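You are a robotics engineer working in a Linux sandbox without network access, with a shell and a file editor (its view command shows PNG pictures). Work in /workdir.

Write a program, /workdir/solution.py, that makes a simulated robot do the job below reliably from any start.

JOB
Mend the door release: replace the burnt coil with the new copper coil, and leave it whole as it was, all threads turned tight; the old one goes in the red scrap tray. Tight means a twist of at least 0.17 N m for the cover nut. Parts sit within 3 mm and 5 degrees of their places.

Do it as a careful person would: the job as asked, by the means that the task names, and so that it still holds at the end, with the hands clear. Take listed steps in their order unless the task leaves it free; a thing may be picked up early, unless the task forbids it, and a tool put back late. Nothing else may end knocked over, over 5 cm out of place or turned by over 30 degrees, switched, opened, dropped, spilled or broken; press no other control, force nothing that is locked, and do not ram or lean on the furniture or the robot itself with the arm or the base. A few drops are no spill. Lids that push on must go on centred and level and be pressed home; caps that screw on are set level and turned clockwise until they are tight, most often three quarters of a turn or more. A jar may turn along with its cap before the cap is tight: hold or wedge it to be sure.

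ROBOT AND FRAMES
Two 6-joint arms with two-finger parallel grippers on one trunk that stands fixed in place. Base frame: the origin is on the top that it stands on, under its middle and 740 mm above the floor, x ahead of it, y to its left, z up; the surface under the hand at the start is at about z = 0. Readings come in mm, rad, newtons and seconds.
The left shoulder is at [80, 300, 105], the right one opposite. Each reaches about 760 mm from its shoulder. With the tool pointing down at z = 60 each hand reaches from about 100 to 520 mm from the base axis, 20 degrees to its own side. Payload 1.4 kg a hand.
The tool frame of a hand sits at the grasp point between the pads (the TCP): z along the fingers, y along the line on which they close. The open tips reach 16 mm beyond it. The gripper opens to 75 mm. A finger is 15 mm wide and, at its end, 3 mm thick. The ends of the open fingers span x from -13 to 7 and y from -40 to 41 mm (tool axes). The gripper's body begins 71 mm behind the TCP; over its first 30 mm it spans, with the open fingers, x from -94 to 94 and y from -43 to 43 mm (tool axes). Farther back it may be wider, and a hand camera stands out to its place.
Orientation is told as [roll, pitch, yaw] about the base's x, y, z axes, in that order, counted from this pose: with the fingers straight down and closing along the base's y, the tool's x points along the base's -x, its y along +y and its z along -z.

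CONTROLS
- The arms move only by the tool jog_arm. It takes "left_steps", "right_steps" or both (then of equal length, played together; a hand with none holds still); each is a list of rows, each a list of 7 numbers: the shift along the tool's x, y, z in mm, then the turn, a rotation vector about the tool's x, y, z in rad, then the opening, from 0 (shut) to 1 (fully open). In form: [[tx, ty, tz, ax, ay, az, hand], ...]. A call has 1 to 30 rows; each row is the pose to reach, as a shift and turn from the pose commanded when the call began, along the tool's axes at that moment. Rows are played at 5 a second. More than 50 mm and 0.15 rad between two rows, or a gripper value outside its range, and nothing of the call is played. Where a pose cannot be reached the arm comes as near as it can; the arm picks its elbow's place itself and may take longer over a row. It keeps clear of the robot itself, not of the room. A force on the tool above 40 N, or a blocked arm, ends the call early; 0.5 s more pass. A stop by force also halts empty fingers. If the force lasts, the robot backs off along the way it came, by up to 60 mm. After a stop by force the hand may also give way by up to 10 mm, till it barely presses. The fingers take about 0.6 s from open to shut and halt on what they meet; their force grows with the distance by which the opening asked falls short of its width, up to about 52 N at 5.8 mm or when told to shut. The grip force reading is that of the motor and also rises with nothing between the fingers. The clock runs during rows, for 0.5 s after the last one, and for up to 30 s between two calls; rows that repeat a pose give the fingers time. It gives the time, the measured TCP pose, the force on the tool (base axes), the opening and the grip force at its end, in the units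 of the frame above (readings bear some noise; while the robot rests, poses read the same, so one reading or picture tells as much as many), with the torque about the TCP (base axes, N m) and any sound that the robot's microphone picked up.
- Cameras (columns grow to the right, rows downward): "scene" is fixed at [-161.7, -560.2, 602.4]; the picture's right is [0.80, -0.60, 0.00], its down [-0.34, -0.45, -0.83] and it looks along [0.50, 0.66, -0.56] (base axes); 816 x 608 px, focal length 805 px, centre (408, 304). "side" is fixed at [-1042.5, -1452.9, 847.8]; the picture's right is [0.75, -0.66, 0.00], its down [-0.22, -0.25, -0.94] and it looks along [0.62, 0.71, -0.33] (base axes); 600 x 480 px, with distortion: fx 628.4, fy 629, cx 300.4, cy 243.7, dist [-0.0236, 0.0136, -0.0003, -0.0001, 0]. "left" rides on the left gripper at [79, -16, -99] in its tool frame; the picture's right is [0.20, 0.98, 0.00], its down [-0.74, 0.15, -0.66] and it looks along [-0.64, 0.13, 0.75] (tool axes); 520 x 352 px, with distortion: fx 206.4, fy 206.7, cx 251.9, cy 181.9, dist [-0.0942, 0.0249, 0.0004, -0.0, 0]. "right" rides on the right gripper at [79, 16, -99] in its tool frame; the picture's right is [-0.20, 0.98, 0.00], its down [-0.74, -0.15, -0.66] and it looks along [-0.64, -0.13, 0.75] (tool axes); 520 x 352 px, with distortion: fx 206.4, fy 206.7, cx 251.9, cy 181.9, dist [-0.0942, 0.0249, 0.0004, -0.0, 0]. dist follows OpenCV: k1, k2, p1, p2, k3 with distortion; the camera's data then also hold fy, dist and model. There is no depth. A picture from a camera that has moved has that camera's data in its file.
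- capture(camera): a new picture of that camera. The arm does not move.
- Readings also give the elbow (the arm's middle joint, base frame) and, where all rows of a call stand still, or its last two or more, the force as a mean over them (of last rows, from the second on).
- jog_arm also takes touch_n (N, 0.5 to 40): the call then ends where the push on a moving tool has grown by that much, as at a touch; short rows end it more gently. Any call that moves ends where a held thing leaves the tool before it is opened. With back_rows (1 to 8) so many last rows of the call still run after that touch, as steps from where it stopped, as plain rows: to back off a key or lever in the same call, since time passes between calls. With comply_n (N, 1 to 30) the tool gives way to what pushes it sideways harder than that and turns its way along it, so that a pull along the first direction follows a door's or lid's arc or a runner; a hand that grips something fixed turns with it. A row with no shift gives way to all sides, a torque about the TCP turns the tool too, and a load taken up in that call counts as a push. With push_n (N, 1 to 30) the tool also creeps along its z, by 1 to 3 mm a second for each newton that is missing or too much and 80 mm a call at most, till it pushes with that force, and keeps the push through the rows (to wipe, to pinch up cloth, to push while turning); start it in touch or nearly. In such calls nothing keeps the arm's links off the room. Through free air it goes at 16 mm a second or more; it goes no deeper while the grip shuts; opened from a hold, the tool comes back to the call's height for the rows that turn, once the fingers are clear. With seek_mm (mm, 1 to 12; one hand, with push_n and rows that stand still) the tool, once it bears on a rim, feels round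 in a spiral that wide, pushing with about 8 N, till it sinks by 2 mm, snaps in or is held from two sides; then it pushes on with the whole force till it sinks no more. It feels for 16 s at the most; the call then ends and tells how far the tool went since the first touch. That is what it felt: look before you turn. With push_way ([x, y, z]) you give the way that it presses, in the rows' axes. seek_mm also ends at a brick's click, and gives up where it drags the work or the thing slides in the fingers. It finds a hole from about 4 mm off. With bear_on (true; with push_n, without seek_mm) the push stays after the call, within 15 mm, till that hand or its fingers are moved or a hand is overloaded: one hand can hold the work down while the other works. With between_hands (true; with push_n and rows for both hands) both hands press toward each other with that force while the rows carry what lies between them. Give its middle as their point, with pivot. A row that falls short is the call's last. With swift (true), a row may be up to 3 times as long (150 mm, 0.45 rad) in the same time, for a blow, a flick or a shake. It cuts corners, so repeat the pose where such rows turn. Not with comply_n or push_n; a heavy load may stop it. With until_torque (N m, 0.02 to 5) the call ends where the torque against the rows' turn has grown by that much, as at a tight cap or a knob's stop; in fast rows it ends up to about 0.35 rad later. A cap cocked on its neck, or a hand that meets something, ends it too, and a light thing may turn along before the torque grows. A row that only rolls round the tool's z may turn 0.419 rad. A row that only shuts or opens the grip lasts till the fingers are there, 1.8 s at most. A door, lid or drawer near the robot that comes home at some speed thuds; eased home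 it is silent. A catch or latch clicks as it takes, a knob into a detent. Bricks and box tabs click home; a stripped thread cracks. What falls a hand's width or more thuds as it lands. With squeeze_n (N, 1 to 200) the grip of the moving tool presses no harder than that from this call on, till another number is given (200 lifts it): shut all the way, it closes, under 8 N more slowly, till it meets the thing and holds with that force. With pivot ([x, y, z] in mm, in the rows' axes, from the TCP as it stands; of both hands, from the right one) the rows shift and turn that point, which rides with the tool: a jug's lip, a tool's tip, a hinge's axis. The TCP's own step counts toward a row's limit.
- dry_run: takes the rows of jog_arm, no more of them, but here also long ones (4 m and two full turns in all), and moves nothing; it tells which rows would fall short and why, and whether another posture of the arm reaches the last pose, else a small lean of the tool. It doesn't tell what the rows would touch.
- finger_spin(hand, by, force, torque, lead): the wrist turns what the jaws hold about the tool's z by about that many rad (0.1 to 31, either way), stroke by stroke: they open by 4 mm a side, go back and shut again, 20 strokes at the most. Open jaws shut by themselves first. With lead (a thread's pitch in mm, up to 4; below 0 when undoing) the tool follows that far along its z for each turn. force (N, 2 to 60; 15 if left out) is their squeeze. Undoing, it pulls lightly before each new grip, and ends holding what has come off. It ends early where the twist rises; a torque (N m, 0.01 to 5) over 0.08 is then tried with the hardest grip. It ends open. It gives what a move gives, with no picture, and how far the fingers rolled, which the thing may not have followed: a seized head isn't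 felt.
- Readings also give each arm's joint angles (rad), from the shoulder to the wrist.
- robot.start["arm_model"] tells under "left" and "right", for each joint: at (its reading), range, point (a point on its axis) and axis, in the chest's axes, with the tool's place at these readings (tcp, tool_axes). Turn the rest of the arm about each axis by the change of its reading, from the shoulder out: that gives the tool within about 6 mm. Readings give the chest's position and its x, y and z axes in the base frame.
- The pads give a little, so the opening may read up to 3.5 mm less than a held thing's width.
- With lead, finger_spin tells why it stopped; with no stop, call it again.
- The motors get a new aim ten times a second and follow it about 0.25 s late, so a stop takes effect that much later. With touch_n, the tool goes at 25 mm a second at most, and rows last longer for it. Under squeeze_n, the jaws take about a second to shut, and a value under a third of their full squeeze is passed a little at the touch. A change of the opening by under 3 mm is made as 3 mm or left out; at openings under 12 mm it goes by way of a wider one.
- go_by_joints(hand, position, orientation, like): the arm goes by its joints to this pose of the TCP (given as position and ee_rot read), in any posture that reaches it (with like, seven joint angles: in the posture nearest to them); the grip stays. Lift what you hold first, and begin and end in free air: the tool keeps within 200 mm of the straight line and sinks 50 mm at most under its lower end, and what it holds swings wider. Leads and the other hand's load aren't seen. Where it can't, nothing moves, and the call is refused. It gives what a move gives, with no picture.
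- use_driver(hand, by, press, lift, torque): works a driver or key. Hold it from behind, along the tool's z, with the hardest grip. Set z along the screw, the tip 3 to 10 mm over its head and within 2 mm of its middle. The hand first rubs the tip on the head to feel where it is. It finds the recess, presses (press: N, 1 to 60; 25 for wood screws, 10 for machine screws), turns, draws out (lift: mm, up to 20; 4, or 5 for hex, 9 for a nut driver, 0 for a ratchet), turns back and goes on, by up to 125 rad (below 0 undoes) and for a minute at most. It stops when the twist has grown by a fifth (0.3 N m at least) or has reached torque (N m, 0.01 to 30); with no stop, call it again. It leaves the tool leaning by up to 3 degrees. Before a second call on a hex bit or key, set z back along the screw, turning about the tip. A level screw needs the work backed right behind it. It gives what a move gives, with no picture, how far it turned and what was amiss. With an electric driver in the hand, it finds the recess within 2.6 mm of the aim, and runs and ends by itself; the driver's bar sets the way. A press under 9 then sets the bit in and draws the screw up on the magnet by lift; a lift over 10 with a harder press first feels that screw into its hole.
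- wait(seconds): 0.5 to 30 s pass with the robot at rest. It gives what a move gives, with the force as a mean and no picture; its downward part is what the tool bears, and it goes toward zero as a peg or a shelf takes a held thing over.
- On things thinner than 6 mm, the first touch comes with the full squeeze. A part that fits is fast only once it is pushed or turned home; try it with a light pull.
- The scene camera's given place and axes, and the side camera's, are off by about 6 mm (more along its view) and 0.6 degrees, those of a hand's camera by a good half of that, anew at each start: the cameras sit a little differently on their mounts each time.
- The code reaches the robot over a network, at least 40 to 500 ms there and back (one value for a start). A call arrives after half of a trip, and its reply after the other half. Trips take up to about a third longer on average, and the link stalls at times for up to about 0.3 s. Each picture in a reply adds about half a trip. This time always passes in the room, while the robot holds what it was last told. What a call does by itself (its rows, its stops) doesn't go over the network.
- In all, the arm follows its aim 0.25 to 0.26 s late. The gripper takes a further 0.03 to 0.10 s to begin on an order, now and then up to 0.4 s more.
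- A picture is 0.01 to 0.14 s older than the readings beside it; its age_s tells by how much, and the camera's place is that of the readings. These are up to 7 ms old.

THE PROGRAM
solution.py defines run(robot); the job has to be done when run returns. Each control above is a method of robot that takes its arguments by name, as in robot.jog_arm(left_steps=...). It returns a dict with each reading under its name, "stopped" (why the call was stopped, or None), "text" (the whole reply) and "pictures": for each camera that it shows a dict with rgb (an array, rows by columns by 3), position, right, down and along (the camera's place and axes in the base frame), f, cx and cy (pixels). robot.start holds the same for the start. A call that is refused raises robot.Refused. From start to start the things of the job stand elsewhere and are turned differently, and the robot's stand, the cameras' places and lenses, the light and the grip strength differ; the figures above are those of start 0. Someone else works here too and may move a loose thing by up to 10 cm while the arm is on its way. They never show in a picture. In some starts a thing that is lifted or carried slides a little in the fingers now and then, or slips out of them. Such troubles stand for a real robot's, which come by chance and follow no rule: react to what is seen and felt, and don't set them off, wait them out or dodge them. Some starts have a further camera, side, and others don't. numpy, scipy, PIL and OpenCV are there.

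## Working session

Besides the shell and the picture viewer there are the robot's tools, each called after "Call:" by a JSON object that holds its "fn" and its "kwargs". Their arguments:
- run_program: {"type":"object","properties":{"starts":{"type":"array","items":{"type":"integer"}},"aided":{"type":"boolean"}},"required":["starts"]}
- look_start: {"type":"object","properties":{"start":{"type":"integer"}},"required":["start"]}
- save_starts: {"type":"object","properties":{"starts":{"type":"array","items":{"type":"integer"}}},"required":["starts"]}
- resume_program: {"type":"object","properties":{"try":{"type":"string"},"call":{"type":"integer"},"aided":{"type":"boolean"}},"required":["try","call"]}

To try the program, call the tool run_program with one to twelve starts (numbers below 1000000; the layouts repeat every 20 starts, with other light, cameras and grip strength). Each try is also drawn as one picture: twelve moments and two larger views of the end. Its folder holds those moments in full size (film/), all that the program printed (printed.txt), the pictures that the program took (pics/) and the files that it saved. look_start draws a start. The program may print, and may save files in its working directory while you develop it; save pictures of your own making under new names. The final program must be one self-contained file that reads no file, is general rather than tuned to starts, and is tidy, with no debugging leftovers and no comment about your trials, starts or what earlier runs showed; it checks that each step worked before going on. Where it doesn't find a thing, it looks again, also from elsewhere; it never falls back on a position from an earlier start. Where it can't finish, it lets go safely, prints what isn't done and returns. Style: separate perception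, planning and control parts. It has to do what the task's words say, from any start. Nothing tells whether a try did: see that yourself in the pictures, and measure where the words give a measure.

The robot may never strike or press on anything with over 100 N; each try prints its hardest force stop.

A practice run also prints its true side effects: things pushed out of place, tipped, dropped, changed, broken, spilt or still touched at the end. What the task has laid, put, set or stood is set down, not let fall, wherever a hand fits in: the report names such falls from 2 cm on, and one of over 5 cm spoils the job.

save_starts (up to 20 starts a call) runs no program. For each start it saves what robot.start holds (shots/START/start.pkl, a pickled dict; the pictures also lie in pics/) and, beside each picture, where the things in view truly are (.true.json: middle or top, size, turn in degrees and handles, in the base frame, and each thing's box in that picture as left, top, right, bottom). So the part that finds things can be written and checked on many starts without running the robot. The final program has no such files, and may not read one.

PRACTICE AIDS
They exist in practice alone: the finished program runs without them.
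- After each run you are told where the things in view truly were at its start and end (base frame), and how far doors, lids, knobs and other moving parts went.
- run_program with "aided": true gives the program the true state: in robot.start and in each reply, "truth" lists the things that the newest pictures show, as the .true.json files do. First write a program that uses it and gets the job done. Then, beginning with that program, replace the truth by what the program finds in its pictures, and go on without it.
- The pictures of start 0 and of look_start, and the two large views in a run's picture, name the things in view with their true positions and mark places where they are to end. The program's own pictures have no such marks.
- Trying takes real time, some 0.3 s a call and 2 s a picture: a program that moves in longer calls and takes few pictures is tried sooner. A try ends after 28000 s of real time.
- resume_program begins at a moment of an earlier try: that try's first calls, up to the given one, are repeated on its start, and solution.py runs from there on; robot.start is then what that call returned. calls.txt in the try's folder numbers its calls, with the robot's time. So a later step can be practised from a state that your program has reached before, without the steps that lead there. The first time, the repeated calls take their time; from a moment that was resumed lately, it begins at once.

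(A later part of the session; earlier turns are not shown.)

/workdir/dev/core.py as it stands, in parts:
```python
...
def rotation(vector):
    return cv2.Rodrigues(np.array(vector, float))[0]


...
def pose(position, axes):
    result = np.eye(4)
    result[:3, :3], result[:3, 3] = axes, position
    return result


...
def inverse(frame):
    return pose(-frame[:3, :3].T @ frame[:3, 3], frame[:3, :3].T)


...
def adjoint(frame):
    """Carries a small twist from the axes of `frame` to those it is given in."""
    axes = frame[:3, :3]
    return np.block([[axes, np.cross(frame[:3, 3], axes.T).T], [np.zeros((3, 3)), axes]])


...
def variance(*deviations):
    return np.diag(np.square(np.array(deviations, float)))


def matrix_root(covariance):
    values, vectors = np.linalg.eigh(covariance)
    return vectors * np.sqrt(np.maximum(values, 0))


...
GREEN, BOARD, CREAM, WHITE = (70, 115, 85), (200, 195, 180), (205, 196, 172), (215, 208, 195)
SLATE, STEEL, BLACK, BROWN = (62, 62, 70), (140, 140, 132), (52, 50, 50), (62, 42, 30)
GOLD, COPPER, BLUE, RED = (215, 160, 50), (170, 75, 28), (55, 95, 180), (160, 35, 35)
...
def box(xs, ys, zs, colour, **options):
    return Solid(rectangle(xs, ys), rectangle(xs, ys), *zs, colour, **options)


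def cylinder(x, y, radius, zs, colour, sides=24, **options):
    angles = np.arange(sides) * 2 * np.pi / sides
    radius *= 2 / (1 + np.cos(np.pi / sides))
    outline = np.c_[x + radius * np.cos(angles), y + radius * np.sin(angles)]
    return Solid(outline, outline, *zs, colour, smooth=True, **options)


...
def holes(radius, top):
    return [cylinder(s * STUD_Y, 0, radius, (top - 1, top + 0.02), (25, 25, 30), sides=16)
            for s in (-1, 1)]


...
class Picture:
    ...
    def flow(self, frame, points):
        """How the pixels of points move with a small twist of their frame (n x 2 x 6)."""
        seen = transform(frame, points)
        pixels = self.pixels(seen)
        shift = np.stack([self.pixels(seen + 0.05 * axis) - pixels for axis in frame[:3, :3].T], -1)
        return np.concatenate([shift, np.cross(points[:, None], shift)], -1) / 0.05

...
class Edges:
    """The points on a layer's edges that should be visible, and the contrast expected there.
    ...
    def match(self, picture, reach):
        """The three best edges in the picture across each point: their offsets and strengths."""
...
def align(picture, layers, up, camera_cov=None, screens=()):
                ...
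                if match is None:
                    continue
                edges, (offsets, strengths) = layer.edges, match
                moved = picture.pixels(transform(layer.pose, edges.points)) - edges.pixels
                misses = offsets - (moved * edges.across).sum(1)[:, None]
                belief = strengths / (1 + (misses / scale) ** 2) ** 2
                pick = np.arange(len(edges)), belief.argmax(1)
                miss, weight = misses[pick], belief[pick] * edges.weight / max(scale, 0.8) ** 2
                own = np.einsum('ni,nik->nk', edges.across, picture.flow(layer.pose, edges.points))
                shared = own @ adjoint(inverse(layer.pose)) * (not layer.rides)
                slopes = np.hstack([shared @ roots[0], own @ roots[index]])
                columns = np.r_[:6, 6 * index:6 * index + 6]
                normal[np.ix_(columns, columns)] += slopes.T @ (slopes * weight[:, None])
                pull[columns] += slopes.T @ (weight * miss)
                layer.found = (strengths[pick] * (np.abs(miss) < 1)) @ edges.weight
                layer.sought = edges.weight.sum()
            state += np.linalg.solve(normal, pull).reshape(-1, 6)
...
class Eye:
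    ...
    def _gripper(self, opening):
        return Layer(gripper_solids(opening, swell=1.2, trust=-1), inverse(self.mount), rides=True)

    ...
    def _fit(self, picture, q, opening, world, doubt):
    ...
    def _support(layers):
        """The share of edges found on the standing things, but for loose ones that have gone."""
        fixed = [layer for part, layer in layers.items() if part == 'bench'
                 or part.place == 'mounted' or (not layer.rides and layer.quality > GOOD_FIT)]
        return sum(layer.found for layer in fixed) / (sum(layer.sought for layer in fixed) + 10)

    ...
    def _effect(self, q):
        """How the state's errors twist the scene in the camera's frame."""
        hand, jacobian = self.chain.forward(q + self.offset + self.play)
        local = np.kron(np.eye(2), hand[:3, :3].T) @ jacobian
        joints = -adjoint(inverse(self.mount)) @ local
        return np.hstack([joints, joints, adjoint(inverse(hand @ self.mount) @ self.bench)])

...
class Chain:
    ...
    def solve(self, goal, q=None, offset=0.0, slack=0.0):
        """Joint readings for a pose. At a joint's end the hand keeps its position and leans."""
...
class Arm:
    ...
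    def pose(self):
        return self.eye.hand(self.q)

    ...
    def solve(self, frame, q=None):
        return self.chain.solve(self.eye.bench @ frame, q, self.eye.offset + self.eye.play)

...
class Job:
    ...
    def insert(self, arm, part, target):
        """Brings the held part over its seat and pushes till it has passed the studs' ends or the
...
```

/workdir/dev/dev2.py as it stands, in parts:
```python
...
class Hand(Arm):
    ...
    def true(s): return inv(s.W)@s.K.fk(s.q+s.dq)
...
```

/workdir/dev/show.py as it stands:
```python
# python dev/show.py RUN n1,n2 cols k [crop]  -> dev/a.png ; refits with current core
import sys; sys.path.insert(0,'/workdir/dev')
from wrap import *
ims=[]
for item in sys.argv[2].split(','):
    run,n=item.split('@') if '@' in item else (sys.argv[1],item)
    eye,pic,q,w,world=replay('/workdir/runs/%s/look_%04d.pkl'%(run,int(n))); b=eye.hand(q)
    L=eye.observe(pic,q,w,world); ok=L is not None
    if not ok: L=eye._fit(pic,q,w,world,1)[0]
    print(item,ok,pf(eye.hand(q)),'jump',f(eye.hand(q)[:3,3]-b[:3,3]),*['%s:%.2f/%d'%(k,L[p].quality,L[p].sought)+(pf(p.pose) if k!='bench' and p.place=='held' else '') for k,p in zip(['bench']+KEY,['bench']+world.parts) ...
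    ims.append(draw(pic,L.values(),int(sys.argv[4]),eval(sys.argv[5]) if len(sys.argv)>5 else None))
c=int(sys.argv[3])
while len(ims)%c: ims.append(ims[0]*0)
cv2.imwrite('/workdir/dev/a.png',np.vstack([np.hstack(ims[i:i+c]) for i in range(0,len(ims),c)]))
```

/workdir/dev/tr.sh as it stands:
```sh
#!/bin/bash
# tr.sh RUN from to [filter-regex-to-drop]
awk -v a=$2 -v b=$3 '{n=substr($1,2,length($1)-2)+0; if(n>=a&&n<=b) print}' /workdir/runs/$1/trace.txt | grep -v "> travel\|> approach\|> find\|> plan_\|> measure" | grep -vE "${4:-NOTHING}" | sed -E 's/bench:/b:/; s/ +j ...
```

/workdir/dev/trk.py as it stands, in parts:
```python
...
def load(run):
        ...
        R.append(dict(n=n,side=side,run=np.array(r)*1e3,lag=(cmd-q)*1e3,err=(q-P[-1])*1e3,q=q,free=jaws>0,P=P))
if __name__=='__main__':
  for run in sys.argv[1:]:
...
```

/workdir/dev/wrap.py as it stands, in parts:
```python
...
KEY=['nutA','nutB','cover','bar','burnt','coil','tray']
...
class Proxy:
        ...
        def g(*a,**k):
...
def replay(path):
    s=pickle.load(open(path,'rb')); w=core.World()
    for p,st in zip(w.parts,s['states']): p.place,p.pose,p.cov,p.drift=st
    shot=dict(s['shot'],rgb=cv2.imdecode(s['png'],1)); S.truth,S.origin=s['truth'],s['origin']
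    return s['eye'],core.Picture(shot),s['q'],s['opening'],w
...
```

```bash
cd /workdir; W=200 dev/tr.sh 022_start0 516 600 "run \(" | head -60; ls runs/022_start0 | grep -v look_; cat runs/022_start0/printed.txt | head -30
```

```text
[516] left 4  w 43.7 F [-0.9, 0.3, -0.7] Mz 0.02 
[517] left 25  w 43.7 F [8.6, -8.9, 2.0] Mz -0.09 
[518] left 18  w 43.7 F [7.5, -5.7, 1.8] Mz -0.07 
[519] look (-0.7 31.6 85.8)(-0.5 0.3 69.6) jump (-0.1 0.1 0.1) b:0.92/72 nutA:0.85/36 nutB:0.88/35 cover:0.88/50
[519] > settle  left nutA   1.60
[520] left 9  w 43.7 F [-1.2, -0.9, 2.7] Mz 0.12 
[521] look (-1.4 31.7 82.8)(-0.2 0.3 69.5) jump (-1.0 -1.7 1.6) b:0.94/71 nutA:0.86/36 nutB:0.88/35 cover:0.88/47
[522] left 9  w 43.7 F [-1.3, -0.6, 4.3] Mz 0.12 
[523] look (0.4 32.5 82.7)(-0.2 -0.2 69.8) jump (-0.1 0.2 0.2) b:0.94/66 nutA:0.88/36 nutB:0.90/35 cover:0.88/43
[524] left 4 {'squeeze_n': 15} w 22.3 F [0.0, -0.2, 0.2] Mz 0.02 
[524] > turn_nut  left nutA -4.10
[525] left 25  w 22.5 F [7.2, -8.3, 3.0] Mz 0.09 
[526] left 18  w 22.5 F [3.9, -7.5, 1.5] Mz 0.11 
[526] < turn_nut 0.00
[527] left 4  w 43.5 F [-1.5, 1.6, -1.1] Mz 0.02 
[528] left 25  w 43.5 F [8.4, -8.2, 2.3] Mz -0.1 
[529] left 18  w 43.5 F [7.8, -5.0, 2.8] Mz -0.09 
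[530] look (0.4 33.3 84.1)(-0.5 0.2 70.0) jump (1.1 1.7 -1.7) b:0.94/65 nutA:0.84/36err(-0.0 0.8 -1.4) nutB:0.88/35 cover:0.90/45
[530] > settle  left nutA   1.60
[531] left 9  w 43.5 F [-3.4, 1.1, 1.9] Mz 0.08 
[532] look (-1.8 32.0 80.2)(0.1 -0.0 69.5) jump (-1.3 -2.0 1.4) b:0.92/69 nutA:0.88/36 nutB:0.87/35 cover:0.88/46
[533] left 9  w 43.5 F [-1.1, -1.4, 3.2] Mz 0.09 
[534] look (-0.3 33.1 83.5)(-0.2 0.4 69.5) jump (0.3 0.2 0.3) b:0.95/64 nutA:0.88/36err(0.0 0.8 -1.4) nutB:0.88/35 cover:0.89/46
[535] left 9  w 43.5 F [-0.4, -1.6, 3.6] Mz 0.08 
[536] look (1.1 32.8 81.2)(-0.1 -0.1 69.9) jump (-0.0 -0.2 -0.1) b:0.95/65 nutA:0.88/36err(0.0 0.8 -1.3) nutB:0.87/35 cover:0.87/44
[537] left 4 {'squeeze_n': 15} w 22.3 F [-0.9, 0.3, 0.1] Mz 0.02 
[537] > turn_nut  left nutA -4.10
[538] left 25  w 22.3 F [6.7, -7.1, 0.2] Mz 0.15 
[539] left 18  w 22.5 F [5.1, -7.9, 2.2] Mz 0.2 
[539] < turn_nut 0.00
[540] left 4  w 43.5 F [-0.3, 0.8, -1.5] Mz -0.02 
[541] left 25  w 43.5 F [6.7, -7.4, 1.4] Mz -0.11 
[542] left 18  w 43.5 F [7.1, -5.3, 3.4] Mz -0.08 
[543] look (0.1 32.4 83.3)(-0.6 0.2 69.9) jump (1.1 1.7 -1.7) b:0.95/66 nutA:0.87/36 nutB:0.87/35 cover:0.88/47
[543] > settle  left nutA   1.60
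[544] left 9  w 43.5 F [-0.1, -1.6, 3.2] Mz 0.07 
[545] look (-2.1 30.3 82.9)(-0.1 0.2 69.6) jump (-1.6 -1.4 1.5) b:0.86/74 nutA:0.86/36 nutB:0.90/35 cover:0.88/51
[546] left 9  w 43.5 F [-1.5, 0.0, 3.2] Mz 0.12 
[547] look (0.2 33.2 78.8)(0.1 0.0 69.8) jump (0.4 -0.2 0.4) b:0.93/62 nutA:0.85/36 nutB:0.88/35 cover:0.87/44
[548] left 4 {'squeeze_n': 15} w 22.3 F [0.8, -0.6, 1.4] Mz -0.02 
[548] > turn_nut  left nutA -3.17
[549] left 26  w 0.0 F [-2.0, 0.0, 0.6] Mz 0.12 ['stopped in row 22 (left hand): the held thing left the tool']
[549] < turn_nut RAISED stopped in row 22 (left hand): the held thing left the tool
[549] > recover 
[550] left 4  w 16.0 F [-0.7, 0.2, -0.4] Mz -0.01 
[551] left 7  w 16.0 F [-8.0, 9.0, -4.6] Mz -0.02 
[551] < plan_turning <left -2.88 1.22>
[552] left 26  w 43.0 F [5.7, -6.3, 2.1] Mz -0.06 
[553] look (-0.3 32.1 108.7)(-0.5 0.5 69.9) jump (-0.2 -0.6 -1.8) b:0.93/78 nutA:0.86/35 nutB:0.83/34 cover:0.78/58
[553] > settle  left nutA   1.60
[554] left 9  w 43.0 F [-2.4, -0.3, 2.3] Mz 0.08 
[555] look (0.9 32.7 80.0)(-0.1 -0.1 69.9) jump (0.8 -0.0 1.7) b:0.94/64 nutA:0.88/36 nutB:0.88/35 cover:0.86/44
[556] left 4 {'squeeze_n': 15} w 22.3 F [-0.6, 0.4, -0.5] Mz -0.02 
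[556] > turn_nut  left nutA -3.17
[557] left 25  w 0.0 F [0.3, 0.4, -0.2] Mz -0.03 ['stopped in row 22 (left hand): the held thing left the tool']
[557] < turn_nut RAISED stopped in row 22 (left hand): the held thing left the tool
[557] > recover 
[558] left 4  w 16.0 F [-0.4, -0.4, -0.7] Mz 0.0 
[559] left 7  w 16.0 F [-6.9, 5.9, -3.1] Mz 0.03 
[559] < plan_turning <left -2.88 1.22>
calls.txt
ck_00.pkl
ck_01.pkl
ck_02.pkl
ck_03.pkl
ck_04.pkl
ck_05.pkl
ck_06.pkl
ck_07.pkl
ck_08.pkl
ck_09.pkl
ck_10.pkl
ck_11.pkl
ck_12.pkl
film
film.png
pics
printed.txt
solution.py
trace.txt
track.pkl
Trying again: the scrap tray is not where it was.
Trying again: the scrap tray is not where it was.
Trying again: the scrap tray is not where it was.
Trying again: stopped in row 22 (left hand): the held thing left the tool; the commanded pose is now the measured one.
Trying again: stopped in row 22 (left hand): the held thing left the tool; the commanded pose is now the measured one.
Trying again: stopped in row 23 (left hand): the held thing left the tool; the commanded pose is now the measured one.
Trying again: stopped in row 23 (left hand): the held thing left the tool; the commanded pose is now the measured one.
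Trying again: stopped in row 23 (left hand): the held thing left the tool; the commanded pose is now the measured one.
Trying again: stopped in row 22 (left hand): the held thing left the tool; the commanded pose is now the measured one.
STOPPED at step 12 screw a cover nut on tight it went wrong too often
FAILED calls 596 looks 192 t 1430.2 real 2148
```

```bash
cd /workdir; W=230 dev/tr.sh 022_start0 276 345 "run \(|left [0-9]+ |right [0-9]+ " | head -70
```

```text
[276] look (-65.6 -5.3 43.6)(0.8 0.1 -90.4) jump (-0.9 -1.8 -1.5) b:0.73/256 nutA:0.80/14 nutB:0.90/36 cover:0.89/27 bar:0.82/133 burnt:0.28/71
[276] CHECKPOINT step 8 call 276
[276] STEP 8 put the burnt coil in the scrap tray
[276] < plan_pick <0.51 right (0.0 0.0 28.0)(0.0 0.0 180.0)>
[276] > pick  burnt right (0.0 0.0 28.0)(0.0 0.0 180.0)
[276] > rest  left
[279] look (-0.3 1.2 52.7)(0.6 -0.6 90.3) jump (-0.1 -0.2 0.7) b:0.77/162 nutB:0.88/36 cover:0.89/28 bar:0.97/129 burnt:0.33/65
[279] > settle  right burnt   2.00
[281] look (-2.7 0.5 46.3)(0.0 0.4 90.7) jump (-0.9 1.2 0.5) b:0.83/116 nutB:0.90/37 cover:0.83/20 bar:0.96/130 burnt:0.30/86
[283] look (0.1 -1.2 48.1)(-0.1 0.0 90.4) jump (-0.1 -0.1 0.1) b:0.78/138 nutB:0.91/37 cover:0.86/18 bar:0.96/130 burnt:0.29/92
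[286] look (1.0 -0.3 106.4)(-0.9 -1.0 90.3) jump (0.5 1.4 -1.6) b:0.89/210 nutA:0.69/7 nutB:0.87/34 cover:0.94/54 bar:0.97/116 burnt:0.66/47HELD(1.7 0.2 -29.1)(0.0 0.8 179.8)at(1.2 2.0 77.4)(0.9 1.8 -89.8)err(-0.0 1.5 -0.6)tilt1
[288] look (20.6 -280.2 53.3)(-0.2 0.8 -0.6) jump (1.6 -2.2 1.2) b:0.84/76 burnt:0.84/50HELD(1.8 0.2 -29.1)(0.0 1.0 179.9)at(22.0 -280.1 24.2)(0.3 0.2 179.3)err(0.9 -1.0 -1.8)tilt1 tray:0.44/133err(0.2 -1.7 0.0)
[288] > spot  right  tray
[288] < measure <(20.2 -276.8 8.0)(0.0 0.0 90.0) 0.44>
[288] < measure <(20.3 -276.8 8.0)(0.0 0.0 90.0) 0.43>
[288] < measure <(18.0 -275.7 8.0)(0.0 0.0 92.4) 0.28>
[288] < measure <(20.2 -276.8 8.0)(0.0 0.0 90.0) 0.44>
[288] < spot 0.00
[288] > recover 
[291] look (24.9 -277.7 127.2)(-0.1 -0.4 -0.1) jump (0.9 -1.1 -0.8) b:0.88/129 nutB:0.80/41 cover:0.51/3 burnt:0.60/51HELD(1.9 0.2 -29.3)(0.0 1.3 179.9)at(27.1 -277.5 97.9)(0.1 1.8 179.7)err(1.6 -0.5 -2.1)
[291] > spot  right  tray
[291] < measure <(19.2 -275.7 8.0)(0.0 0.0 90.8) 0.39>
[291] < measure <(20.8 -275.6 8.0)(0.0 0.0 90.2) 0.42>
[291] < measure <(20.9 -275.6 8.0)(0.0 0.0 90.0) 0.42>
[291] < measure <(19.3 -275.7 8.0)(0.0 0.0 91.1) 0.39>
[291] < spot 0.00
[293] look (71.4 -219.6 133.5)(0.0 -0.1 -0.5) jump (-0.2 0.6 0.6) b:0.92/116 nutB:0.90/40 cover:0.86/19 burnt:0.77/42HELD(2.1 0.2 -29.3)(0.0 1.4 179.9)at(73.5 -219.5 104.2)(-0.0 1.5 179.4)err(1.1 -1.5 -1.8)
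[293] > spot  right  tray
[293] < measure <(19.5 -275.2 8.0)(0.0 0.0 90.4) 0.50>
[293] < measure <(19.6 -275.1 8.0)(0.0 0.0 90.4) 0.49>
[293] < measure <(14.3 -277.3 8.0)(0.0 0.0 -179.9) 0.42>
[293] < measure <(14.3 -277.2 8.0)(0.0 0.0 -179.7) 0.44>
[293] < spot 0.00
[295] look (-30.5 -221.1 135.0)(-0.1 0.4 -0.4) jump (-1.8 -0.8 -0.0) b:0.80/343 nutB:0.88/31 cover:0.89/23 bar:0.82/68 burnt:0.81/51HELD(2.1 0.2 -29.5)(0.0 1.6 179.9)at(-28.5 -221.0 105.5)(0.1 1.2 179.5)err(1.2 -1.0 -1.5)
[295] > spot  right  tray
[295] < measure <(20.0 -274.9 8.0)(0.0 0.0 90.1) 0.46>
[295] < measure <(24.9 -279.7 8.0)(0.0 0.0 -179.8) 0.48>
[295] < measure <(20.0 -274.9 8.0)(0.0 0.0 90.2) 0.46>
[295] < measure <(24.9 -279.7 8.0)(0.0 0.0 0.3) 0.48>
[295] < spot 0.00
[297] look (68.1 1.2 131.8)(6.1 -0.1 -47.1) jump (-0.1 1.4 -0.4) b:0.72/393 nutB:0.69/6 cover:0.88/66 bar:0.96/82 burnt:0.75/50HELD(3.0 0.1 -31.9)(0.0 4.5 179.8)at(72.7 1.3 100.1)(-6.1 4.5 132.5)err(0.9 -0.8 -2.0)tilt7
[297] > spot  right  tray
[297] < measure <(18.7 -276.1 8.0)(0.0 0.0 88.8) 0.86>
[297] < measure <(25.4 -270.5 8.0)(0.0 0.0 -179.3) 0.87>
[297] < measure <(22.0 -274.7 8.0)(0.0 0.0 92.5) 0.84>
[297] < measure <(21.8 -272.4 8.0)(0.0 0.0 176.3) 0.82>
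[297] < spot 1.00
[297] > park  burnt 
[297] < plan_parking (83.7 -99.3 8.0)(0.0 0.0 132.5)
[299] look (81.6 -98.6 50.1)(-0.9 4.2 -47.3) jump (-0.2 1.8 0.1) b:0.72/120 nutB:0.80/33 burnt:0.70/51HELD(3.1 0.1 -31.9)(0.1 4.7 179.8)at(81.9 -99.4 18.0)(1.0 0.5 132.6)err(0.9 -1.1 -2.0)tilt1 tray:0.67/46err(5.0 3.9 0.0)
[299] > put_down  right burnt (83.7 -99.3 8.0)(0.0 0.0 132.5)
[300] > press right 13.00
[302] look (82.1 -98.6 38.3)(-0.2 4.5 -46.9) jump (-0.3 0.3 -0.4) b:0.71/109 nutB:0.81/32 burnt:0.64/41HELD(3.1 0.2 -32.0)(0.1 4.8 179.8)at(82.5 -99.1 6.2)(0.3 0.3 132.9)err(0.5 -1.0 -1.8)tilt1 tray:0.71/33err(5.0 3.7 0.0)
[305] look (83.2 -98.1 64.5)(-0.5 4.5 -47.0) jump (1.3 0.4 -0.2) b:0.75/127 nutB:0.78/32 burnt:0.83/104 tray:0.71/57err(4.9 3.8 0.0)
[305] < plan_pick <0.12 right (0.0 0.0 28.0)(0.0 0.0 180.0)>
[305] > pick  burnt right (0.0 0.0 28.0)(0.0 0.0 180.0)
[307] look (81.4 -100.6 62.8)(-0.8 0.5 -48.1) jump (-0.4 -1.6 0.3) b:0.74/129 nutB:0.80/33 burnt:0.83/109 tray:0.77/57err(4.8 3.6 0.0)
[307] > settle  right burnt   2.00
[309] look (80.5 -96.8 36.6)(-0.1 -0.4 -47.1) jump (-0.7 1.5 0.7) b:0.70/113 nutB:0.84/34 burnt:0.76/121 tray:0.74/30err(4.8 3.6 0.0)
[311] look (82.5 -100.0 36.5)(0.0 0.1 -47.3) jump (0.2 0.1 0.1) b:0.70/107 nutB:0.85/34 burnt:0.73/92 tray:0.73/34err(4.9 3.6 0.0)
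[314] look (81.5 -100.5 44.9)(-0.5 0.1 -47.4) jump (0.9 0.3 -1.1) b:0.74/114 nutB:0.81/34 burnt:0.72/54HELD(-0.8 0.2 -29.3)(0.1 0.2 179.9)at(80.8 -99.9 15.6)(0.6 0.1 132.6)err(0.9 -0.7 -1.4) tray:0.67/45err(4.9 3.4 0.0)
[316] look (23.0 -275.2 54.8)(-0.1 0.5 -0.4) jump (-1.2 -2.4 0.4) b:0.79/81 burnt:0.78/52HELD(-0.8 0.2 -29.5)(0.1 0.2 180.0)at(21.9 -275.0 25.4)(0.2 -0.3 179.5)err(0.0 -1.0 -1.6) tray:0.37/137err(4.9 3.4 0.0)
[316] > spot  right  tray
[316] < measure <(20.1 -276.8 8.0)(0.0 0.0 89.7) 0.42>
[316] < measure <(17.9 -275.7 8.0)(0.0 0.0 91.7) 0.32>
[316] < measure <(17.8 -275.8 8.0)(0.0 0.0 91.7) 0.32>
[316] < measure <(20.0 -276.7 8.0)(0.0 0.0 89.5) 0.41>
[316] < spot 0.00
[316] > recover 
[319] look (31.8 -271.0 132.0)(0.3 -1.6 -0.4) jump (0.4 -1.0 0.0) b:0.89/124 nutB:0.83/40 cover:0.67/6 burnt:0.49/54HELD(-0.7 0.2 -29.6)(0.0 0.1 179.9)at(32.0 -270.7 102.4)(-0.3 1.7 179.5)err(1.5 -0.7 -1.6)tilt2
```

```bash
cd /workdir; python dev/show.py 022_start0 288,291,295,305 2 2; python - <<'E'
import json,glob
for f in sorted(glob.glob('/workdir/shots/0/pics/*scene*.true.json'))[:1]:
    for t in json.load(open(f)) if isinstance(json.load(open(f)),list) else json.load(open(f))['things']: print(t)
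E
```

```text
288 True (20.6 -280.2 53.3)(-0.2 0.8 -0.6) jump (1.6 -2.2 1.2) bench:0.84/76 burnt:0.84/50(1.8 0.2 -29.1)(0.0 1.0 179.9) tray:0.44/133
291 True (24.9 -277.7 127.2)(-0.1 -0.4 -0.1) jump (0.9 -1.1 -0.8) bench:0.88/129 nutB:0.80/41 cover:0.51/3 burnt:0.60/51(1.9 0.2 -29.3)(0.0 1.3 179.9)
295 True (-30.5 -221.1 135.0)(-0.1 0.4 -0.4) jump (-1.8 -0.8 -0.0) bench:0.80/343 nutB:0.88/31 cover:0.89/23 bar:0.82/68 burnt:0.81/51(2.1 0.2 -29.5)(0.0 1.6 179.9)
305 True (83.2 -98.1 64.5)(-0.5 4.5 -47.0) jump (1.3 0.4 -0.2) bench:0.75/127 nutB:0.78/32 burnt:0.83/104 tray:0.71/57
{'name': 'copper coil', 'centre': [308.0, 304.0, 22.0], 'size': [36.0, 26.0, 28.0], 'yaw': 171.0, 'tilt': 0, 'foot_top_z': [8.0, 36.0], 'box': [283, 251, 314, 282]}
{'name': 'release cover', 'centre': [335.0, 10.0, 41.0], 'size': [108.0, 54.0, 42.0], 'yaw': -90.0, 'tilt': 0, 'foot_top_z': [20.0, 62.0], 'box': [401, 307, 497, 397]}
{'name': 'cover nut', 'centre': [335.0, 42.0, 70.0], 'size': [23.0, 23.0, 16.0], 'yaw': -90.0, 'tilt': 0, 'foot_top_z': [62.0, 78.0], 'box': [420, 307, 441, 326]}
{'name': 'cover nut', 'centre': [335.0, -22.0, 70.0], 'size': [23.0, 23.0, 16.0], 'yaw': -90.0, 'tilt': 0, 'foot_top_z': [62.0, 78.0], 'box': [455, 332, 477, 353]}
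{'name': 'red scrap tray', 'top': [355.0, -265.0, 12.0], 'size': [100.0, 90.0], 'yaw': -90.0}
{'name': 'red scrap tray', 'centre': [355.0, -265.0, 22.0], 'size': [110.0, 100.0, 28.0], 'yaw': -90.0, 'tilt': 0, 'foot_top_z': [8.0, 36.0], 'box': [565, 434, 727, 569]}
{'name': 'orange t-shirt', 'centre': [617.0, 433.0, 44.0], 'corners': [[680.0, 508.0, 62.0], [527.0, 504.0, 3.0], [552.0, 285.0, 7.0], [702.0, 332.0, 2.0]], 'top_z': 144.0, 'own_corners': [[523.0, 425.0, 4.0], [627.0, 452.0, 2.0], [536.0, 304.0, 12.0], [548.0, 492.0, 1.0]], 'lies_open': 0.12, 'neck': [727.0, 401.0, 4.0], 'box': [350, 102, 483, 232]}
{'name': 'yellow duster', 'centre': [617.0, -422.0, 21.0], 'corners': [[561.0, -332.0, 1.0], [511.0, -394.0, 15.0], [621.0, -503.0, 6.0], [702.0, -378.0, 1.0]], 'top_z': 60.0, 'own_corners': [[702.0, -378.0, 1.0], [663.0, -466.0, 1.0], [667.0, -451.0, 3.0], [561.0, -332.0, 1.0]], 'lies_open': 0.22}
{'name': 'release body', 'centre': [335.0, -20.0, 40.0], 'size': [170.0, 54.0, 64.0], 'yaw': -90.0, 'tilt': 0, 'foot_top_z': [8.0, 72.0], 'box': [401, 351, 506, 423]}
{'name': 'repair board', 'centre': [355.0, 0.0, 8.0], 'size': [700.0, 270.0, 16.0], 'yaw': -90.0, 'tilt': 0, 'foot_top_z': [0.0, 16.0], 'box': [229, 227, 797, 608]}
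{'name': 'brown postal box', 'centre': [348.0, -415.0, -193.0], 'size': [183.0, 163.0, 3.0], 'yaw': -90.0, 'tilt': 0, 'foot_top_z': [-195.0, -192.0]}
{'name': 'release leaflet', 'centre': [635.0, 37.0, 133.0], 'size': [420.0, 193.0, 265.0], 'yaw': -90.0, 'tilt': 0, 'foot_top_z': [0.0, 265.0], 'box': [451, 55, 771, 388]}
{'name': 'brown postal box back wall', 'centre': [454.0, -415.0, -193.0], 'moves': 'turns', 'axis': [0.0, -1.0, 0.0], 'pivot': [430.0, -415.0, -193.0], 'now': -0.0, 'shut_open': [90.0, 0.0]}
{'name': 'brown postal box lid', 'centre': [555.0, -415.0, -193.0], 'moves': 'turns', 'axis': [0.0, -1.0, 0.0], 'pivot': [478.0, -415.0, -193.0], 'now': 0.0, 'shut_open': [90.0, 0.0]}
{'name': 'brown postal box right side', 'centre': [348.0, -531.0, -193.0], 'moves': 'turns', 'axis': [-1.0, 0.0, 0.0], 'pivot': [348.0, -506.0, -193.0], 'now': 0.0, 'shut_open': [90.0, 0.0]}
{'name': 'brown postal box right back ear', 'centre': [454.0, -530.0, -193.0], 'handles': [[474.0, -526.0, -193.0]], 'moves': 'turns', 'axis': [0.0, -1.0, 0.0], 'pivot': [427.0, -531.0, -193.0], 'now': 0.0, 'shut_open': [90.0, 0.0]}
```

View /workdir/dev/a.png

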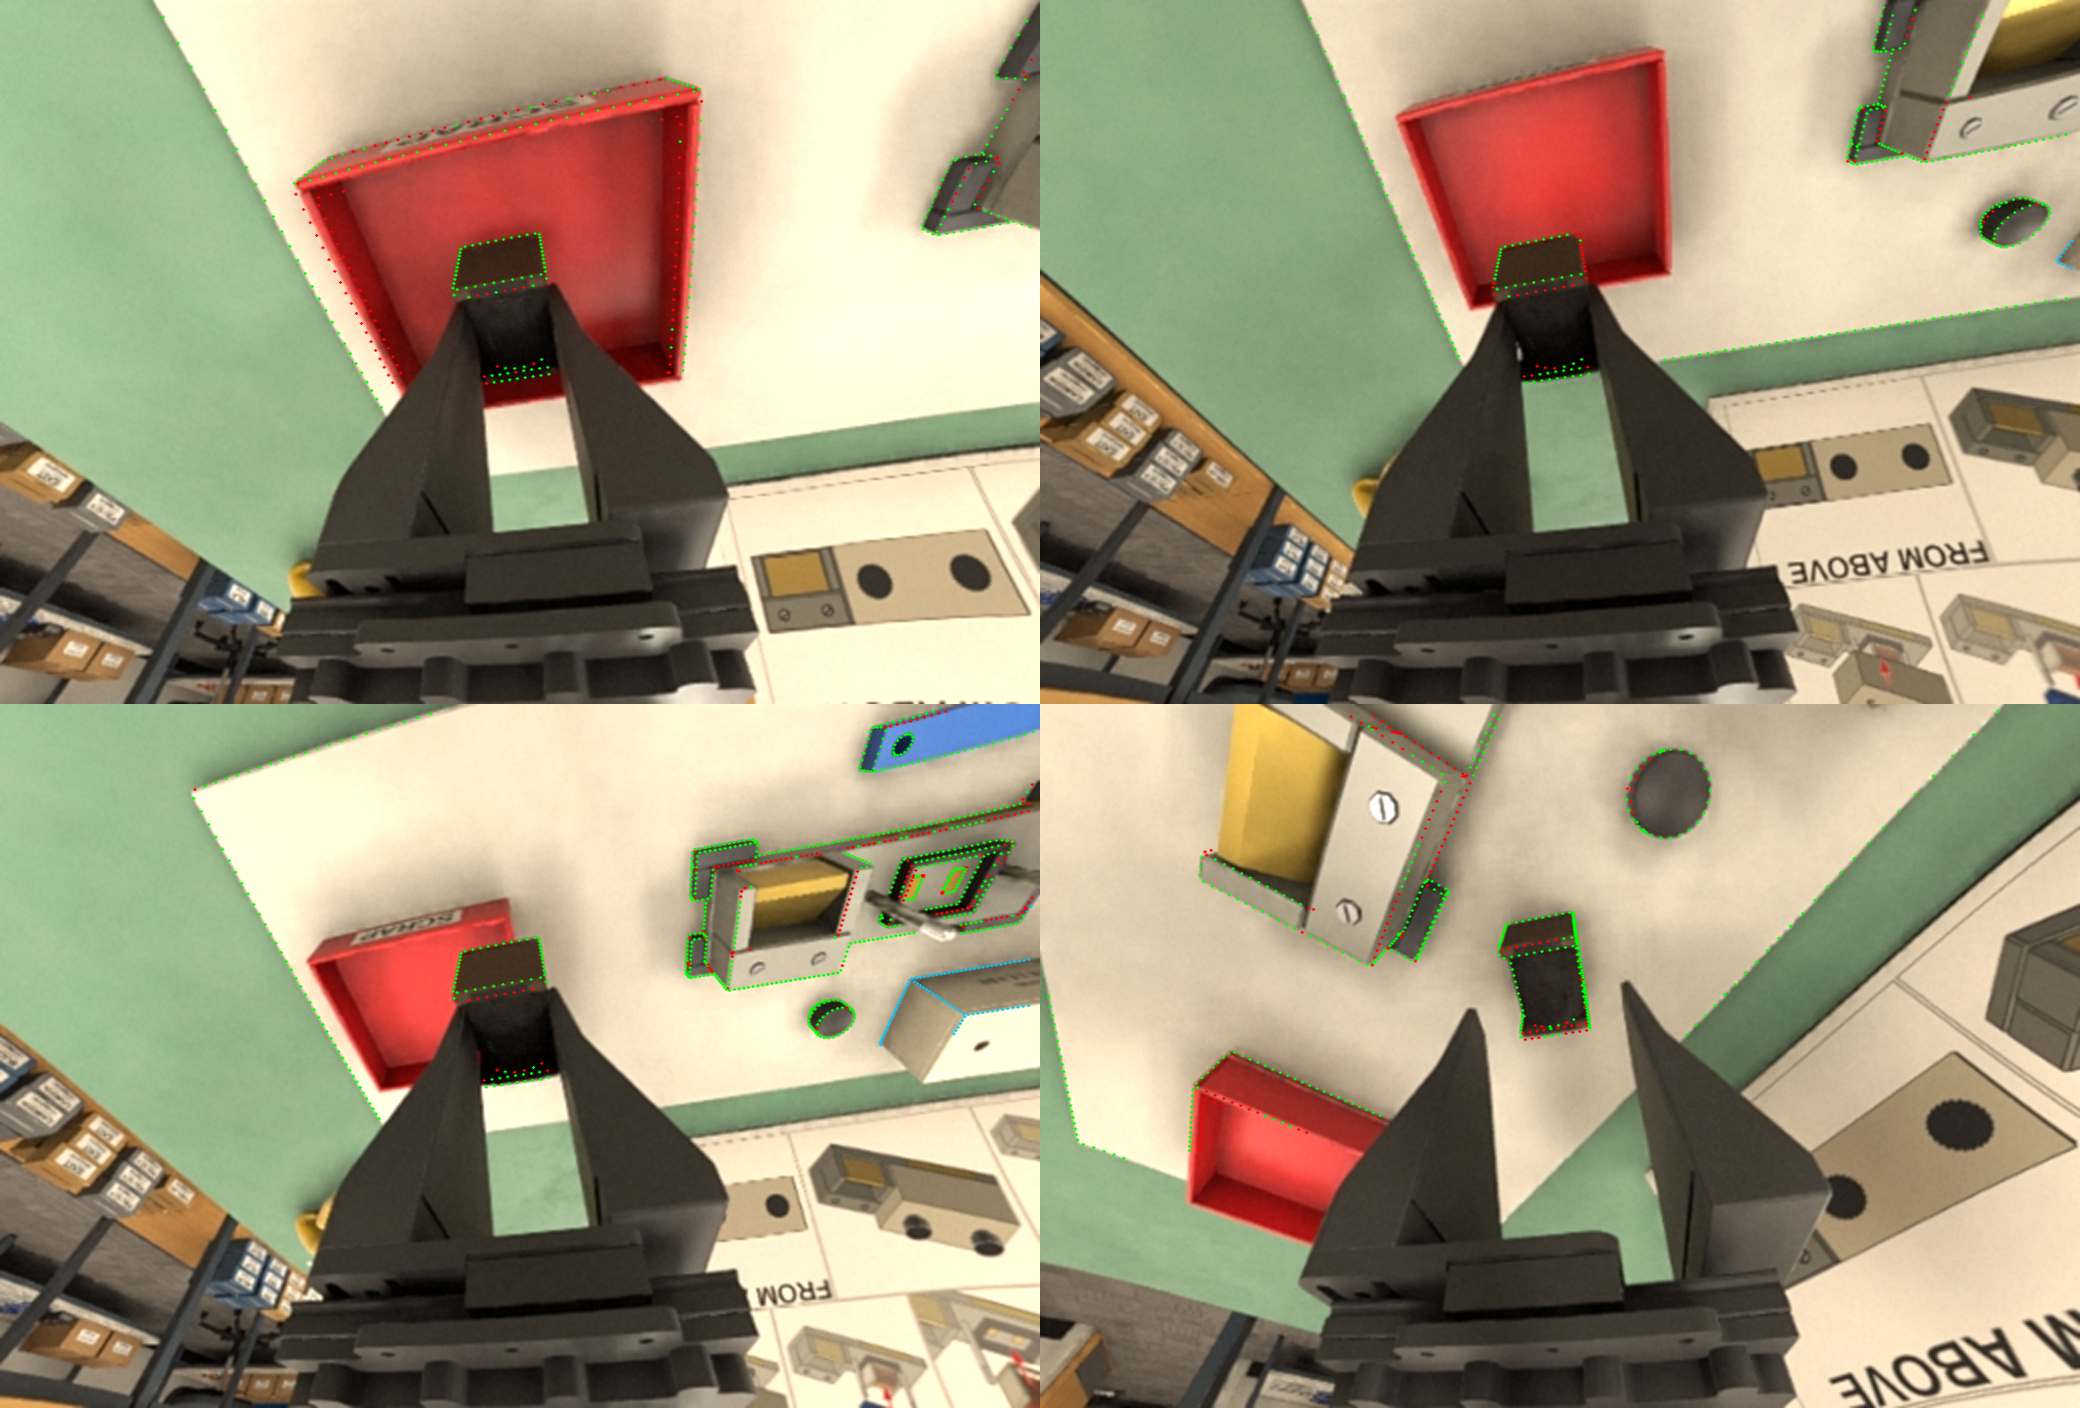

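```bash
cd /workdir; cat > dev/dims.py <<'E'
# python dev/dims.py RUN:step[,RUN:step] names iters  -> joint fit of model dimensions
import sys,glob; sys.path.insert(0,'/workdir/dev')
from wrap import *
from core import *
from scipy.spatial import cKDTree
from multiprocessing import Pool
P0=dict(tx=54,ty=49,tw=3,th=28,
 cr=12.3,cl=18,cf=15,cw=13,ch=28,cz=14,cb=2,
 nr=11.9,nn=7.8,nz=5.8,nh=15,
 vx=54,vy=27,vh=42,vr=3.8,
 bx=41.2,by=7.8,bh=9.1,br=3.55)
if os.path.exists('/workdir/dev/dims.pkl'): P0.update(pickle.load(open('/workdir/dev/dims.pkl','rb')))
def make(p):
    def coil(w,fl):
        ax=pose([0,0,p['cz']],rotation([0,np.pi/2,0]))
        return [cylinder(0,0,p['cr'],(-p['cf'],p['cf']),w,frame=ax),box((-p['cf'],p['cf']),(-p['cw'],p['cw']),(0,p['cb']),fl,trust=.5),
          box((p['cf'],p['cl']),(-p['cw'],p['cw']),(0,p['ch']),fl),box((-p['cl'],-p['cf']),(-p['cw'],p['cw']),(0,p['ch']),fl)]
    X,Y,W=p['tx'],p['ty'],p['tw']
    tray=[box((-X+W,X-W),(-Y+W,Y-W),(0,4),RED,trust=0)]
    for s in (-1,1): tray+=[box((-X,X),((Y-W)*s,Y*s),(0,p['th']),RED,step=4),box(((X-W)*s,X*s),(W-Y,Y-W),(0,p['th']),RED,step=4)]
    nut=[cylinder(0,0,p['nr'],(p['nz'],p['nh']),BLACK),cylinder(0,0,p['nn'],(0,p['nz']),BLACK)]
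    return [nut,nut,[box((-p['vx'],p['vx']),(-p['vy'],p['vy']),(0,p['vh']),CREAM)]+holes(p['vr'],p['vh']),
      [box((-p['bx'],p['bx']),(-p['by'],p['by']),(0,p['bh']),BLUE)]+holes(p['br'],p['bh']),coil((40,36,34),BROWN),coil(COPPER,WHITE),tray]
def one(a):
    path,p,names=a
    eye,pic,q,w,world=replay(path); M=make(p); D=[]
    for n in names:
        M2=make(dict(p,**{n:p[n]+1e-4}))
        D.append([(np.vstack([s.points for s in b])-np.vstack([s.points for s in a]))/1e-4 if sum(len(s.points) for s in a)==sum(len(s.points) for s in b) else 0*np.vstack([s.points for s in a]) for a,b in zip(M,M2)])
    for part,m in zip(world.parts,M):
        part.solids=m
        if part.place=='loose': part.cov=part.cov+variance(1,1,0,0,0,.01)*2
        if part.place=='held': part.cov=part.cov+variance(1,.3,1,.01,.01,.01)
        if part.place=='mounted': part.pose=part.pose.copy()
    L,cam,cov=eye._fit(pic,q,w,world,1.0)
    if eye._support(L)<.5: return None
    ef=eye._effect(q); R0=matrix_root(ef@(eye.cov)@ef.T); n=len(names)+1; N=n+6+6*len(L); H=np.zeros((N,N)); g=np.zeros(N); Q={}
    H[n:,n:]=np.eye(N-n); g[n:n+6]=-np.linalg.lstsq(R0,cam,1e-7)[0]
    for i,(part,l) in enumerate(L.items()):
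        R=matrix_root(l.cov); c0=n+6+6*i; g[c0:c0+6]=-np.linalg.lstsq(R,l.offset,1e-7)[0]
        l.edges=e=Edges(pic,l,list(L.values())+[eye._gripper(w)],L['bench'].pose[:3,2])
        if len(e)<5 or l.quality<.3: continue
        Q['bench' if part=='bench' else KEY[world.parts.index(part)]]=(l.found,l.sought)
        o,st=e.match(pic,3); b=st/(1+(o/1.3)**2)**2; k=np.arange(len(e)),b.argmax(1); miss=o[k]; wt=b[k]*e.weight/.64
        fl=pic.flow(l.pose,e.points); own=np.einsum('ni,nik->nk',e.across,fl); J=np.zeros((len(e),N))
        J[:,n:n+6]=own@adjoint(inverse(l.pose))@R0*(not l.rides); J[:,c0:c0+6]=own@R
        J[:,n-1]=-e.mix.sum(1)*(~e.pale)*np.minimum(e.contrast,1)
        if part!='bench':
            pi=world.parts.index(part); idx=cKDTree(np.vstack([s.points for s in M[pi]])).query(e.points)[1]
            for j in range(n-1): J[:,j]=(own[:,:3]*D[j][pi][idx]).sum(1)
        H+=J.T@(J*wt[:,None]); g+=J.T@(wt*miss)
    K=H[:n,n:]@np.linalg.inv(H[n:,n:])
    return H[:n,:n]-K@H[n:,:n],g[:n]-K@g[n:],Q
if __name__=='__main__':
    runs=[s.split(':') for s in sys.argv[1].split(',')]; paths=[]
    for r in runs:
        fs=sorted(glob.glob('/workdir/runs/%s/look_*.pkl'%r[0]))
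        if len(r)>2: fs=[x for x in fs if int(r[2])<=int(x[-8:-4])<=int(r[3])]
        paths+=[(r[0],x) for x in fs[::int(r[1])]]
    names=[k for k in P0 if k[0] in sys.argv[2]]; p=dict(P0); rn=sorted({r for r,_ in paths}); m=len(names)
    for it in range(int(sys.argv[3])):
        with Pool(2) as pool: out=pool.map(one,[(x,p,names) for _,x in paths])
        H=np.eye(m+len(rn))*2.; g=np.zeros(m+len(rn)); Q={}
        for (r,_),o in zip(paths,out):
            if o is None: continue
            ix=np.r_[:m,m+rn.index(r)]; H[np.ix_(ix,ix)]+=o[0]; g[ix]+=o[1]
            for k,v in o[2].items(): Q[k]=Q.get(k,0)+np.array(v)
        d=np.linalg.solve(H,g)
        for k,v in zip(names,d): p[k]+=v*1.3
        print(it,' '.join('%s=%.2f'%(k,p[k]) for k in names),'bias',f(d[m:],2),' '.join('%s:%.2f'%(k,v[0]/v[1]) for k,v in Q.items()),flush=True)
    if len(sys.argv)>4: pickle.dump(p,open('/workdir/dev/dims.pkl','wb'))
E
time python dev/dims.py 022_start0:2:1:450 tcnvb 5 save
```

```text
0 tx=54.99 ty=49.39 tw=2.32 th=26.45 cr=12.81 cl=17.88 cf=14.75 cw=12.95 ch=27.58 cz=13.57 cb=1.88 nr=11.82 nn=7.57 nz=5.24 nh=14.46 vx=54.07 vy=27.08 vh=41.85 vr=3.85 bx=41.00 by=8.00 bh=9.08 br=3.59 bias (-0.05) bench:0.73 nutA:0.95 nutB:0.94 cover:0.78 tray:0.66 bar:0.90 burnt:0.69 coil:0.71
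1 tx=55.10 ty=49.46 tw=1.67 th=26.19 cr=13.00 cl=17.96 cf=14.55 cw=12.92 ch=27.14 cz=13.41 cb=1.92 nr=11.82 nn=7.41 nz=5.27 nh=14.53 vx=54.10 vy=27.10 vh=41.80 vr=3.85 bx=41.04 by=8.00 bh=8.99 br=3.58 bias (-0.06) bench:0.74 nutA:0.94 nutB:0.94 cover:0.79 tray:0.78 bar:0.93 burnt:0.72 coil:0.79
2 tx=55.16 ty=49.57 tw=1.28 th=26.11 cr=12.99 cl=18.08 cf=14.39 cw=12.92 ch=26.84 cz=13.56 cb=1.98 nr=11.82 nn=7.43 nz=5.25 nh=14.51 vx=54.12 vy=27.11 vh=41.78 vr=3.85 bx=41.04 by=8.00 bh=9.00 br=3.58 bias (-0.05) bench:0.74 nutA:0.94 nutB:0.94 cover:0.79 tray:0.73 bar:0.93 burnt:0.75 coil:0.80
3 tx=55.12 ty=49.64 tw=0.91 th=26.15 cr=12.99 cl=18.16 cf=14.26 cw=12.92 ch=26.62 cz=13.70 cb=2.11 nr=11.82 nn=7.42 nz=5.26 nh=14.52 vx=54.12 vy=27.11 vh=41.78 vr=3.85 bx=41.04 by=8.00 bh=9.00 br=3.58 bias (-0.05) bench:0.74 nutA:0.94 nutB:0.94 cover:0.79 tray:0.76 bar:0.93 burnt:0.79 coil:0.80
4 tx=54.92 ty=49.54 tw=0.39 th=26.28 cr=12.99 cl=18.16 cf=14.22 cw=12.92 ch=26.58 cz=13.82 cb=2.23 nr=11.82 nn=7.44 nz=5.25 nh=14.51 vx=54.12 vy=27.11 vh=41.78 vr=3.84 bx=41.03 by=8.00 bh=9.00 br=3.58 bias (-0.05) bench:0.74 nutA:0.94 nutB:0.94 cover:0.79 tray:0.78 bar:0.93 burnt:0.80 coil:0.80
real	3m47.059s
user	7m15.355s
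sys	0m2.401s
```

```bash
cd /workdir; grep -n "coil:" runs/022_start0/trace.txt | awk '{print $1}' | tr '\n' ' ' | cut -c1-900; echo; W=200 dev/tr.sh 022_start0 344 376 "run \(|left [0-9]+ |right [0-9]+ " | head -40
```

```text
41:[7] 929:[347] 934:[349] 939:[352] 944:[354] 949:[356] 953:[358] 957:[360] 961:[362] 964:[364] 969:[366] 973:[368] 976:[370] 979:[372] 984:[375] 997:[377] 1002:[379] 1006:[381] 1010:[383] 1015:[386] 1020:[388] 1025:[390] 1029:[392] 1033:[394] 1037:[396] 1041:[398] 1044:[400] 1047:[402] 1052:[405] 1075:[412] 

[344] look (23.1 -275.6 69.0)(-0.2 1.1 0.1) jump (0.9 0.6 -0.9) b:0.81/87 burnt:0.82/107 tray:0.51/151err(1.3 -0.6 0.0)
[344] CHECKPOINT step 9 call 344
[344] STEP 9 fit the new coil
[344] < plan_pick <0.49 left (0.0 0.0 28.0)(0.0 0.0 180.0)>
[344] > pick  coil left (0.0 0.0 28.0)(0.0 0.0 180.0)
[344] > rest  right
[347] look (-29.5 286.7 74.6)(-0.4 0.0 -6.3) jump (-0.8 -3.3 2.4) b:0.85/75 nutA:0.86/40 cover:0.62/6 coil:0.65/72
[347] > settle  left coil   2.00
[349] look (-26.4 292.1 35.2)(0.0 0.5 -7.8) jump (-0.1 -0.6 -0.3) b:0.82/13 nutA:0.78/18 coil:0.62/77
[352] look (-27.2 291.9 47.0)(0.3 0.7 -7.7) jump (0.6 0.5 -0.8) b:0.83/18 nutA:0.91/33 coil:0.45/43HELD(0.0 -0.2 -27.6)(-0.2 0.5 -179.9)at(-27.5 291.9 19.4)(-0.5 -0.2 172.4)err(0.5 -0.2 0.4)
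[352] > insert  left coil (0.0 0.0 20.0)(0.0 0.0 90.0)
[354] look (2.8 2.4 113.6)(-0.5 0.4 -90.0) jump (3.3 3.1 0.5) b:0.81/309 nutB:0.87/30 cover:0.96/89 bar:0.95/104 coil:0.70/45HELD(-0.1 -0.3 -27.7)(-0.1 0.5 -179.6)at(2.2 2.7 85.9)(0.4 0.1 90.3)err(0.3
[354] > settle  left coil   0.80
[356] look (-1.5 -0.8 55.1)(-0.8 0.7 -90.8) jump (-2.7 -0.2 -0.3) b:0.69/202 nutB:0.91/39 cover:0.93/53 bar:0.98/120 coil:0.81/57HELD(-0.1 -0.2 -27.6)(-0.4 0.6 -179.4)at(-2.1 -0.3 27.4)(0.4 -0.1 89.8)
[358] look (0.4 -0.1 55.6)(-0.6 0.6 -90.7) jump (0.0 0.1 0.2) b:0.72/206 nutB:0.92/39 cover:0.93/53 bar:0.97/120 coil:0.81/58HELD(-0.3 -0.2 -27.6)(-0.4 0.6 -179.2)at(-0.1 0.5 28.1)(0.2 -0.0 90.1)err(-
[360] look (-0.6 -0.3 58.2)(-0.6 0.7 -90.7) jump (-0.4 -0.2 0.2) b:0.66/203 nutB:0.90/39 cover:0.93/52 bar:0.97/119 coil:0.83/61HELD(-0.3 -0.2 -27.5)(-0.6 0.6 -179.1)at(-1.1 0.4 30.7)(0.1 -0.1 90.2)er
[362] look (0.2 -0.8 58.6)(-0.5 0.6 -90.9) jump (0.1 -0.0 -0.3) b:0.71/213 nutB:0.90/39 cover:0.93/52 bar:0.97/120 coil:0.80/59HELD(-0.4 -0.2 -27.5)(-0.6 0.6 -179.0)at(-0.3 -0.1 31.1)(-0.1 -0.0 90.1)e
[362] > press left 10.61
[364] look (1.0 -1.5 53.5)(-0.4 0.3 -90.9) jump (0.2 0.1 0.6) b:0.66/205 nutB:0.92/39 cover:0.93/53 bar:0.97/121 coil:0.74/41HELD(-0.3 -0.2 -27.5)(-0.6 0.6 -178.9)at(0.6 -1.0 26.0)(-0.2 0.3 90.2)err(-
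[364] > settle  left coil   0.80
[366] look (0.7 -1.6 58.6)(-0.6 0.3 -91.1) jump (0.1 0.0 -0.3) b:0.69/213 nutB:0.90/39 cover:0.93/52 bar:0.96/120 coil:0.69/54HELD(-0.4 -0.2 -27.4)(-0.6 0.6 -178.8)at(0.3 -1.1 31.1)(-0.0 0.3 90.1)err(
[368] look (-0.1 -1.1 57.8)(-0.5 0.7 -91.2) jump (-0.1 -0.1 -0.3) b:0.70/214 nutB:0.90/39 cover:0.93/52 bar:0.96/120 coil:0.82/58HELD(-0.4 -0.2 -27.4)(-0.6 0.6 -178.8)at(-0.5 -0.4 30.5)(-0.1 -0.1 90.1
[368] > press left 9.96
[370] look (0.0 -1.1 49.6)(-0.4 0.5 -91.2) jump (0.1 0.1 0.3) b:0.72/202 nutB:0.93/39 cover:0.91/53 bar:0.97/121 coil:0.82/50HELD(-0.4 -0.1 -27.4)(-0.6 0.6 -178.8)at(-0.3 -0.4 22.2)(-0.2 0.1 90.1)err(
[370] > press left 7.18
[372] look (0.4 -1.1 48.1)(-0.4 0.5 -91.3) jump (-0.1 -0.0 0.3) b:0.70/200 nutB:0.93/39 cover:0.93/53 bar:0.97/122 coil:0.79/48HELD(-0.4 -0.1 -27.4)(-0.5 0.6 -178.8)at(0.1 -0.5 20.7)(-0.1 0.1 90.0)err
[375] look (1.3 -2.1 76.5)(-0.4 0.5 -91.2) jump (1.2 -0.9 -2.1) b:0.76/277 nutB:0.89/36 cover:0.96/79 bar:0.97/116 coil:0.69/89
[375] > check_seated  left coil 
[375] < measure <(-0.1 -0.1 21.6)(-0.5 -0.1 -89.7) 0.75>
[375] CHECKPOINT step 10 call 375
[375] STEP 10 fit the retainer bar
[375] < plan_pick <0.14 left (0.0 0.0 18.5)(0.0 0.0 0.0)>
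[375] > pick  bar left (0.0 0.0 18.5)(0.0 0.0 0.0)
```

```bash
cd /workdir; cat > dev/raw.py <<'E'
# python dev/raw.py RUN n:x0:y0,... w h k cols -> dev/a.png raw crops
import sys,pickle,cv2,numpy as np
sys.path.insert(0,'/workdir/dev'); import wrap
w,h,k,c=map(int,sys.argv[3:7]); ims=[]
for it in sys.argv[2].split(','):
    n,x,y=it.split(':'); run,n=n.split('@') if '@' in n else (sys.argv[1],n); x,y=int(x),int(y)
    im=cv2.imdecode(pickle.load(open('/workdir/runs/%s/look_%04d.pkl'%(run,int(n)),'rb'))['png'],1)[:,:,::-1]
    ims.append(cv2.resize(im[y:y+h,x:x+w],None,fx=k,fy=k,interpolation=cv2.INTER_CUBIC))
while len(ims)%c: ims.append(ims[0]*0)
cv2.imwrite('/workdir/dev/a.png',np.vstack([np.hstack(ims[i:i+c]) for i in range(0,len(ims),c)]))
E
python dev/raw.py 022_start0 347:190:70,349:190:90,354:190:90,364:190:90,375:190:70,305:190:70 130 120 4 3
```

```text
(no output)
```

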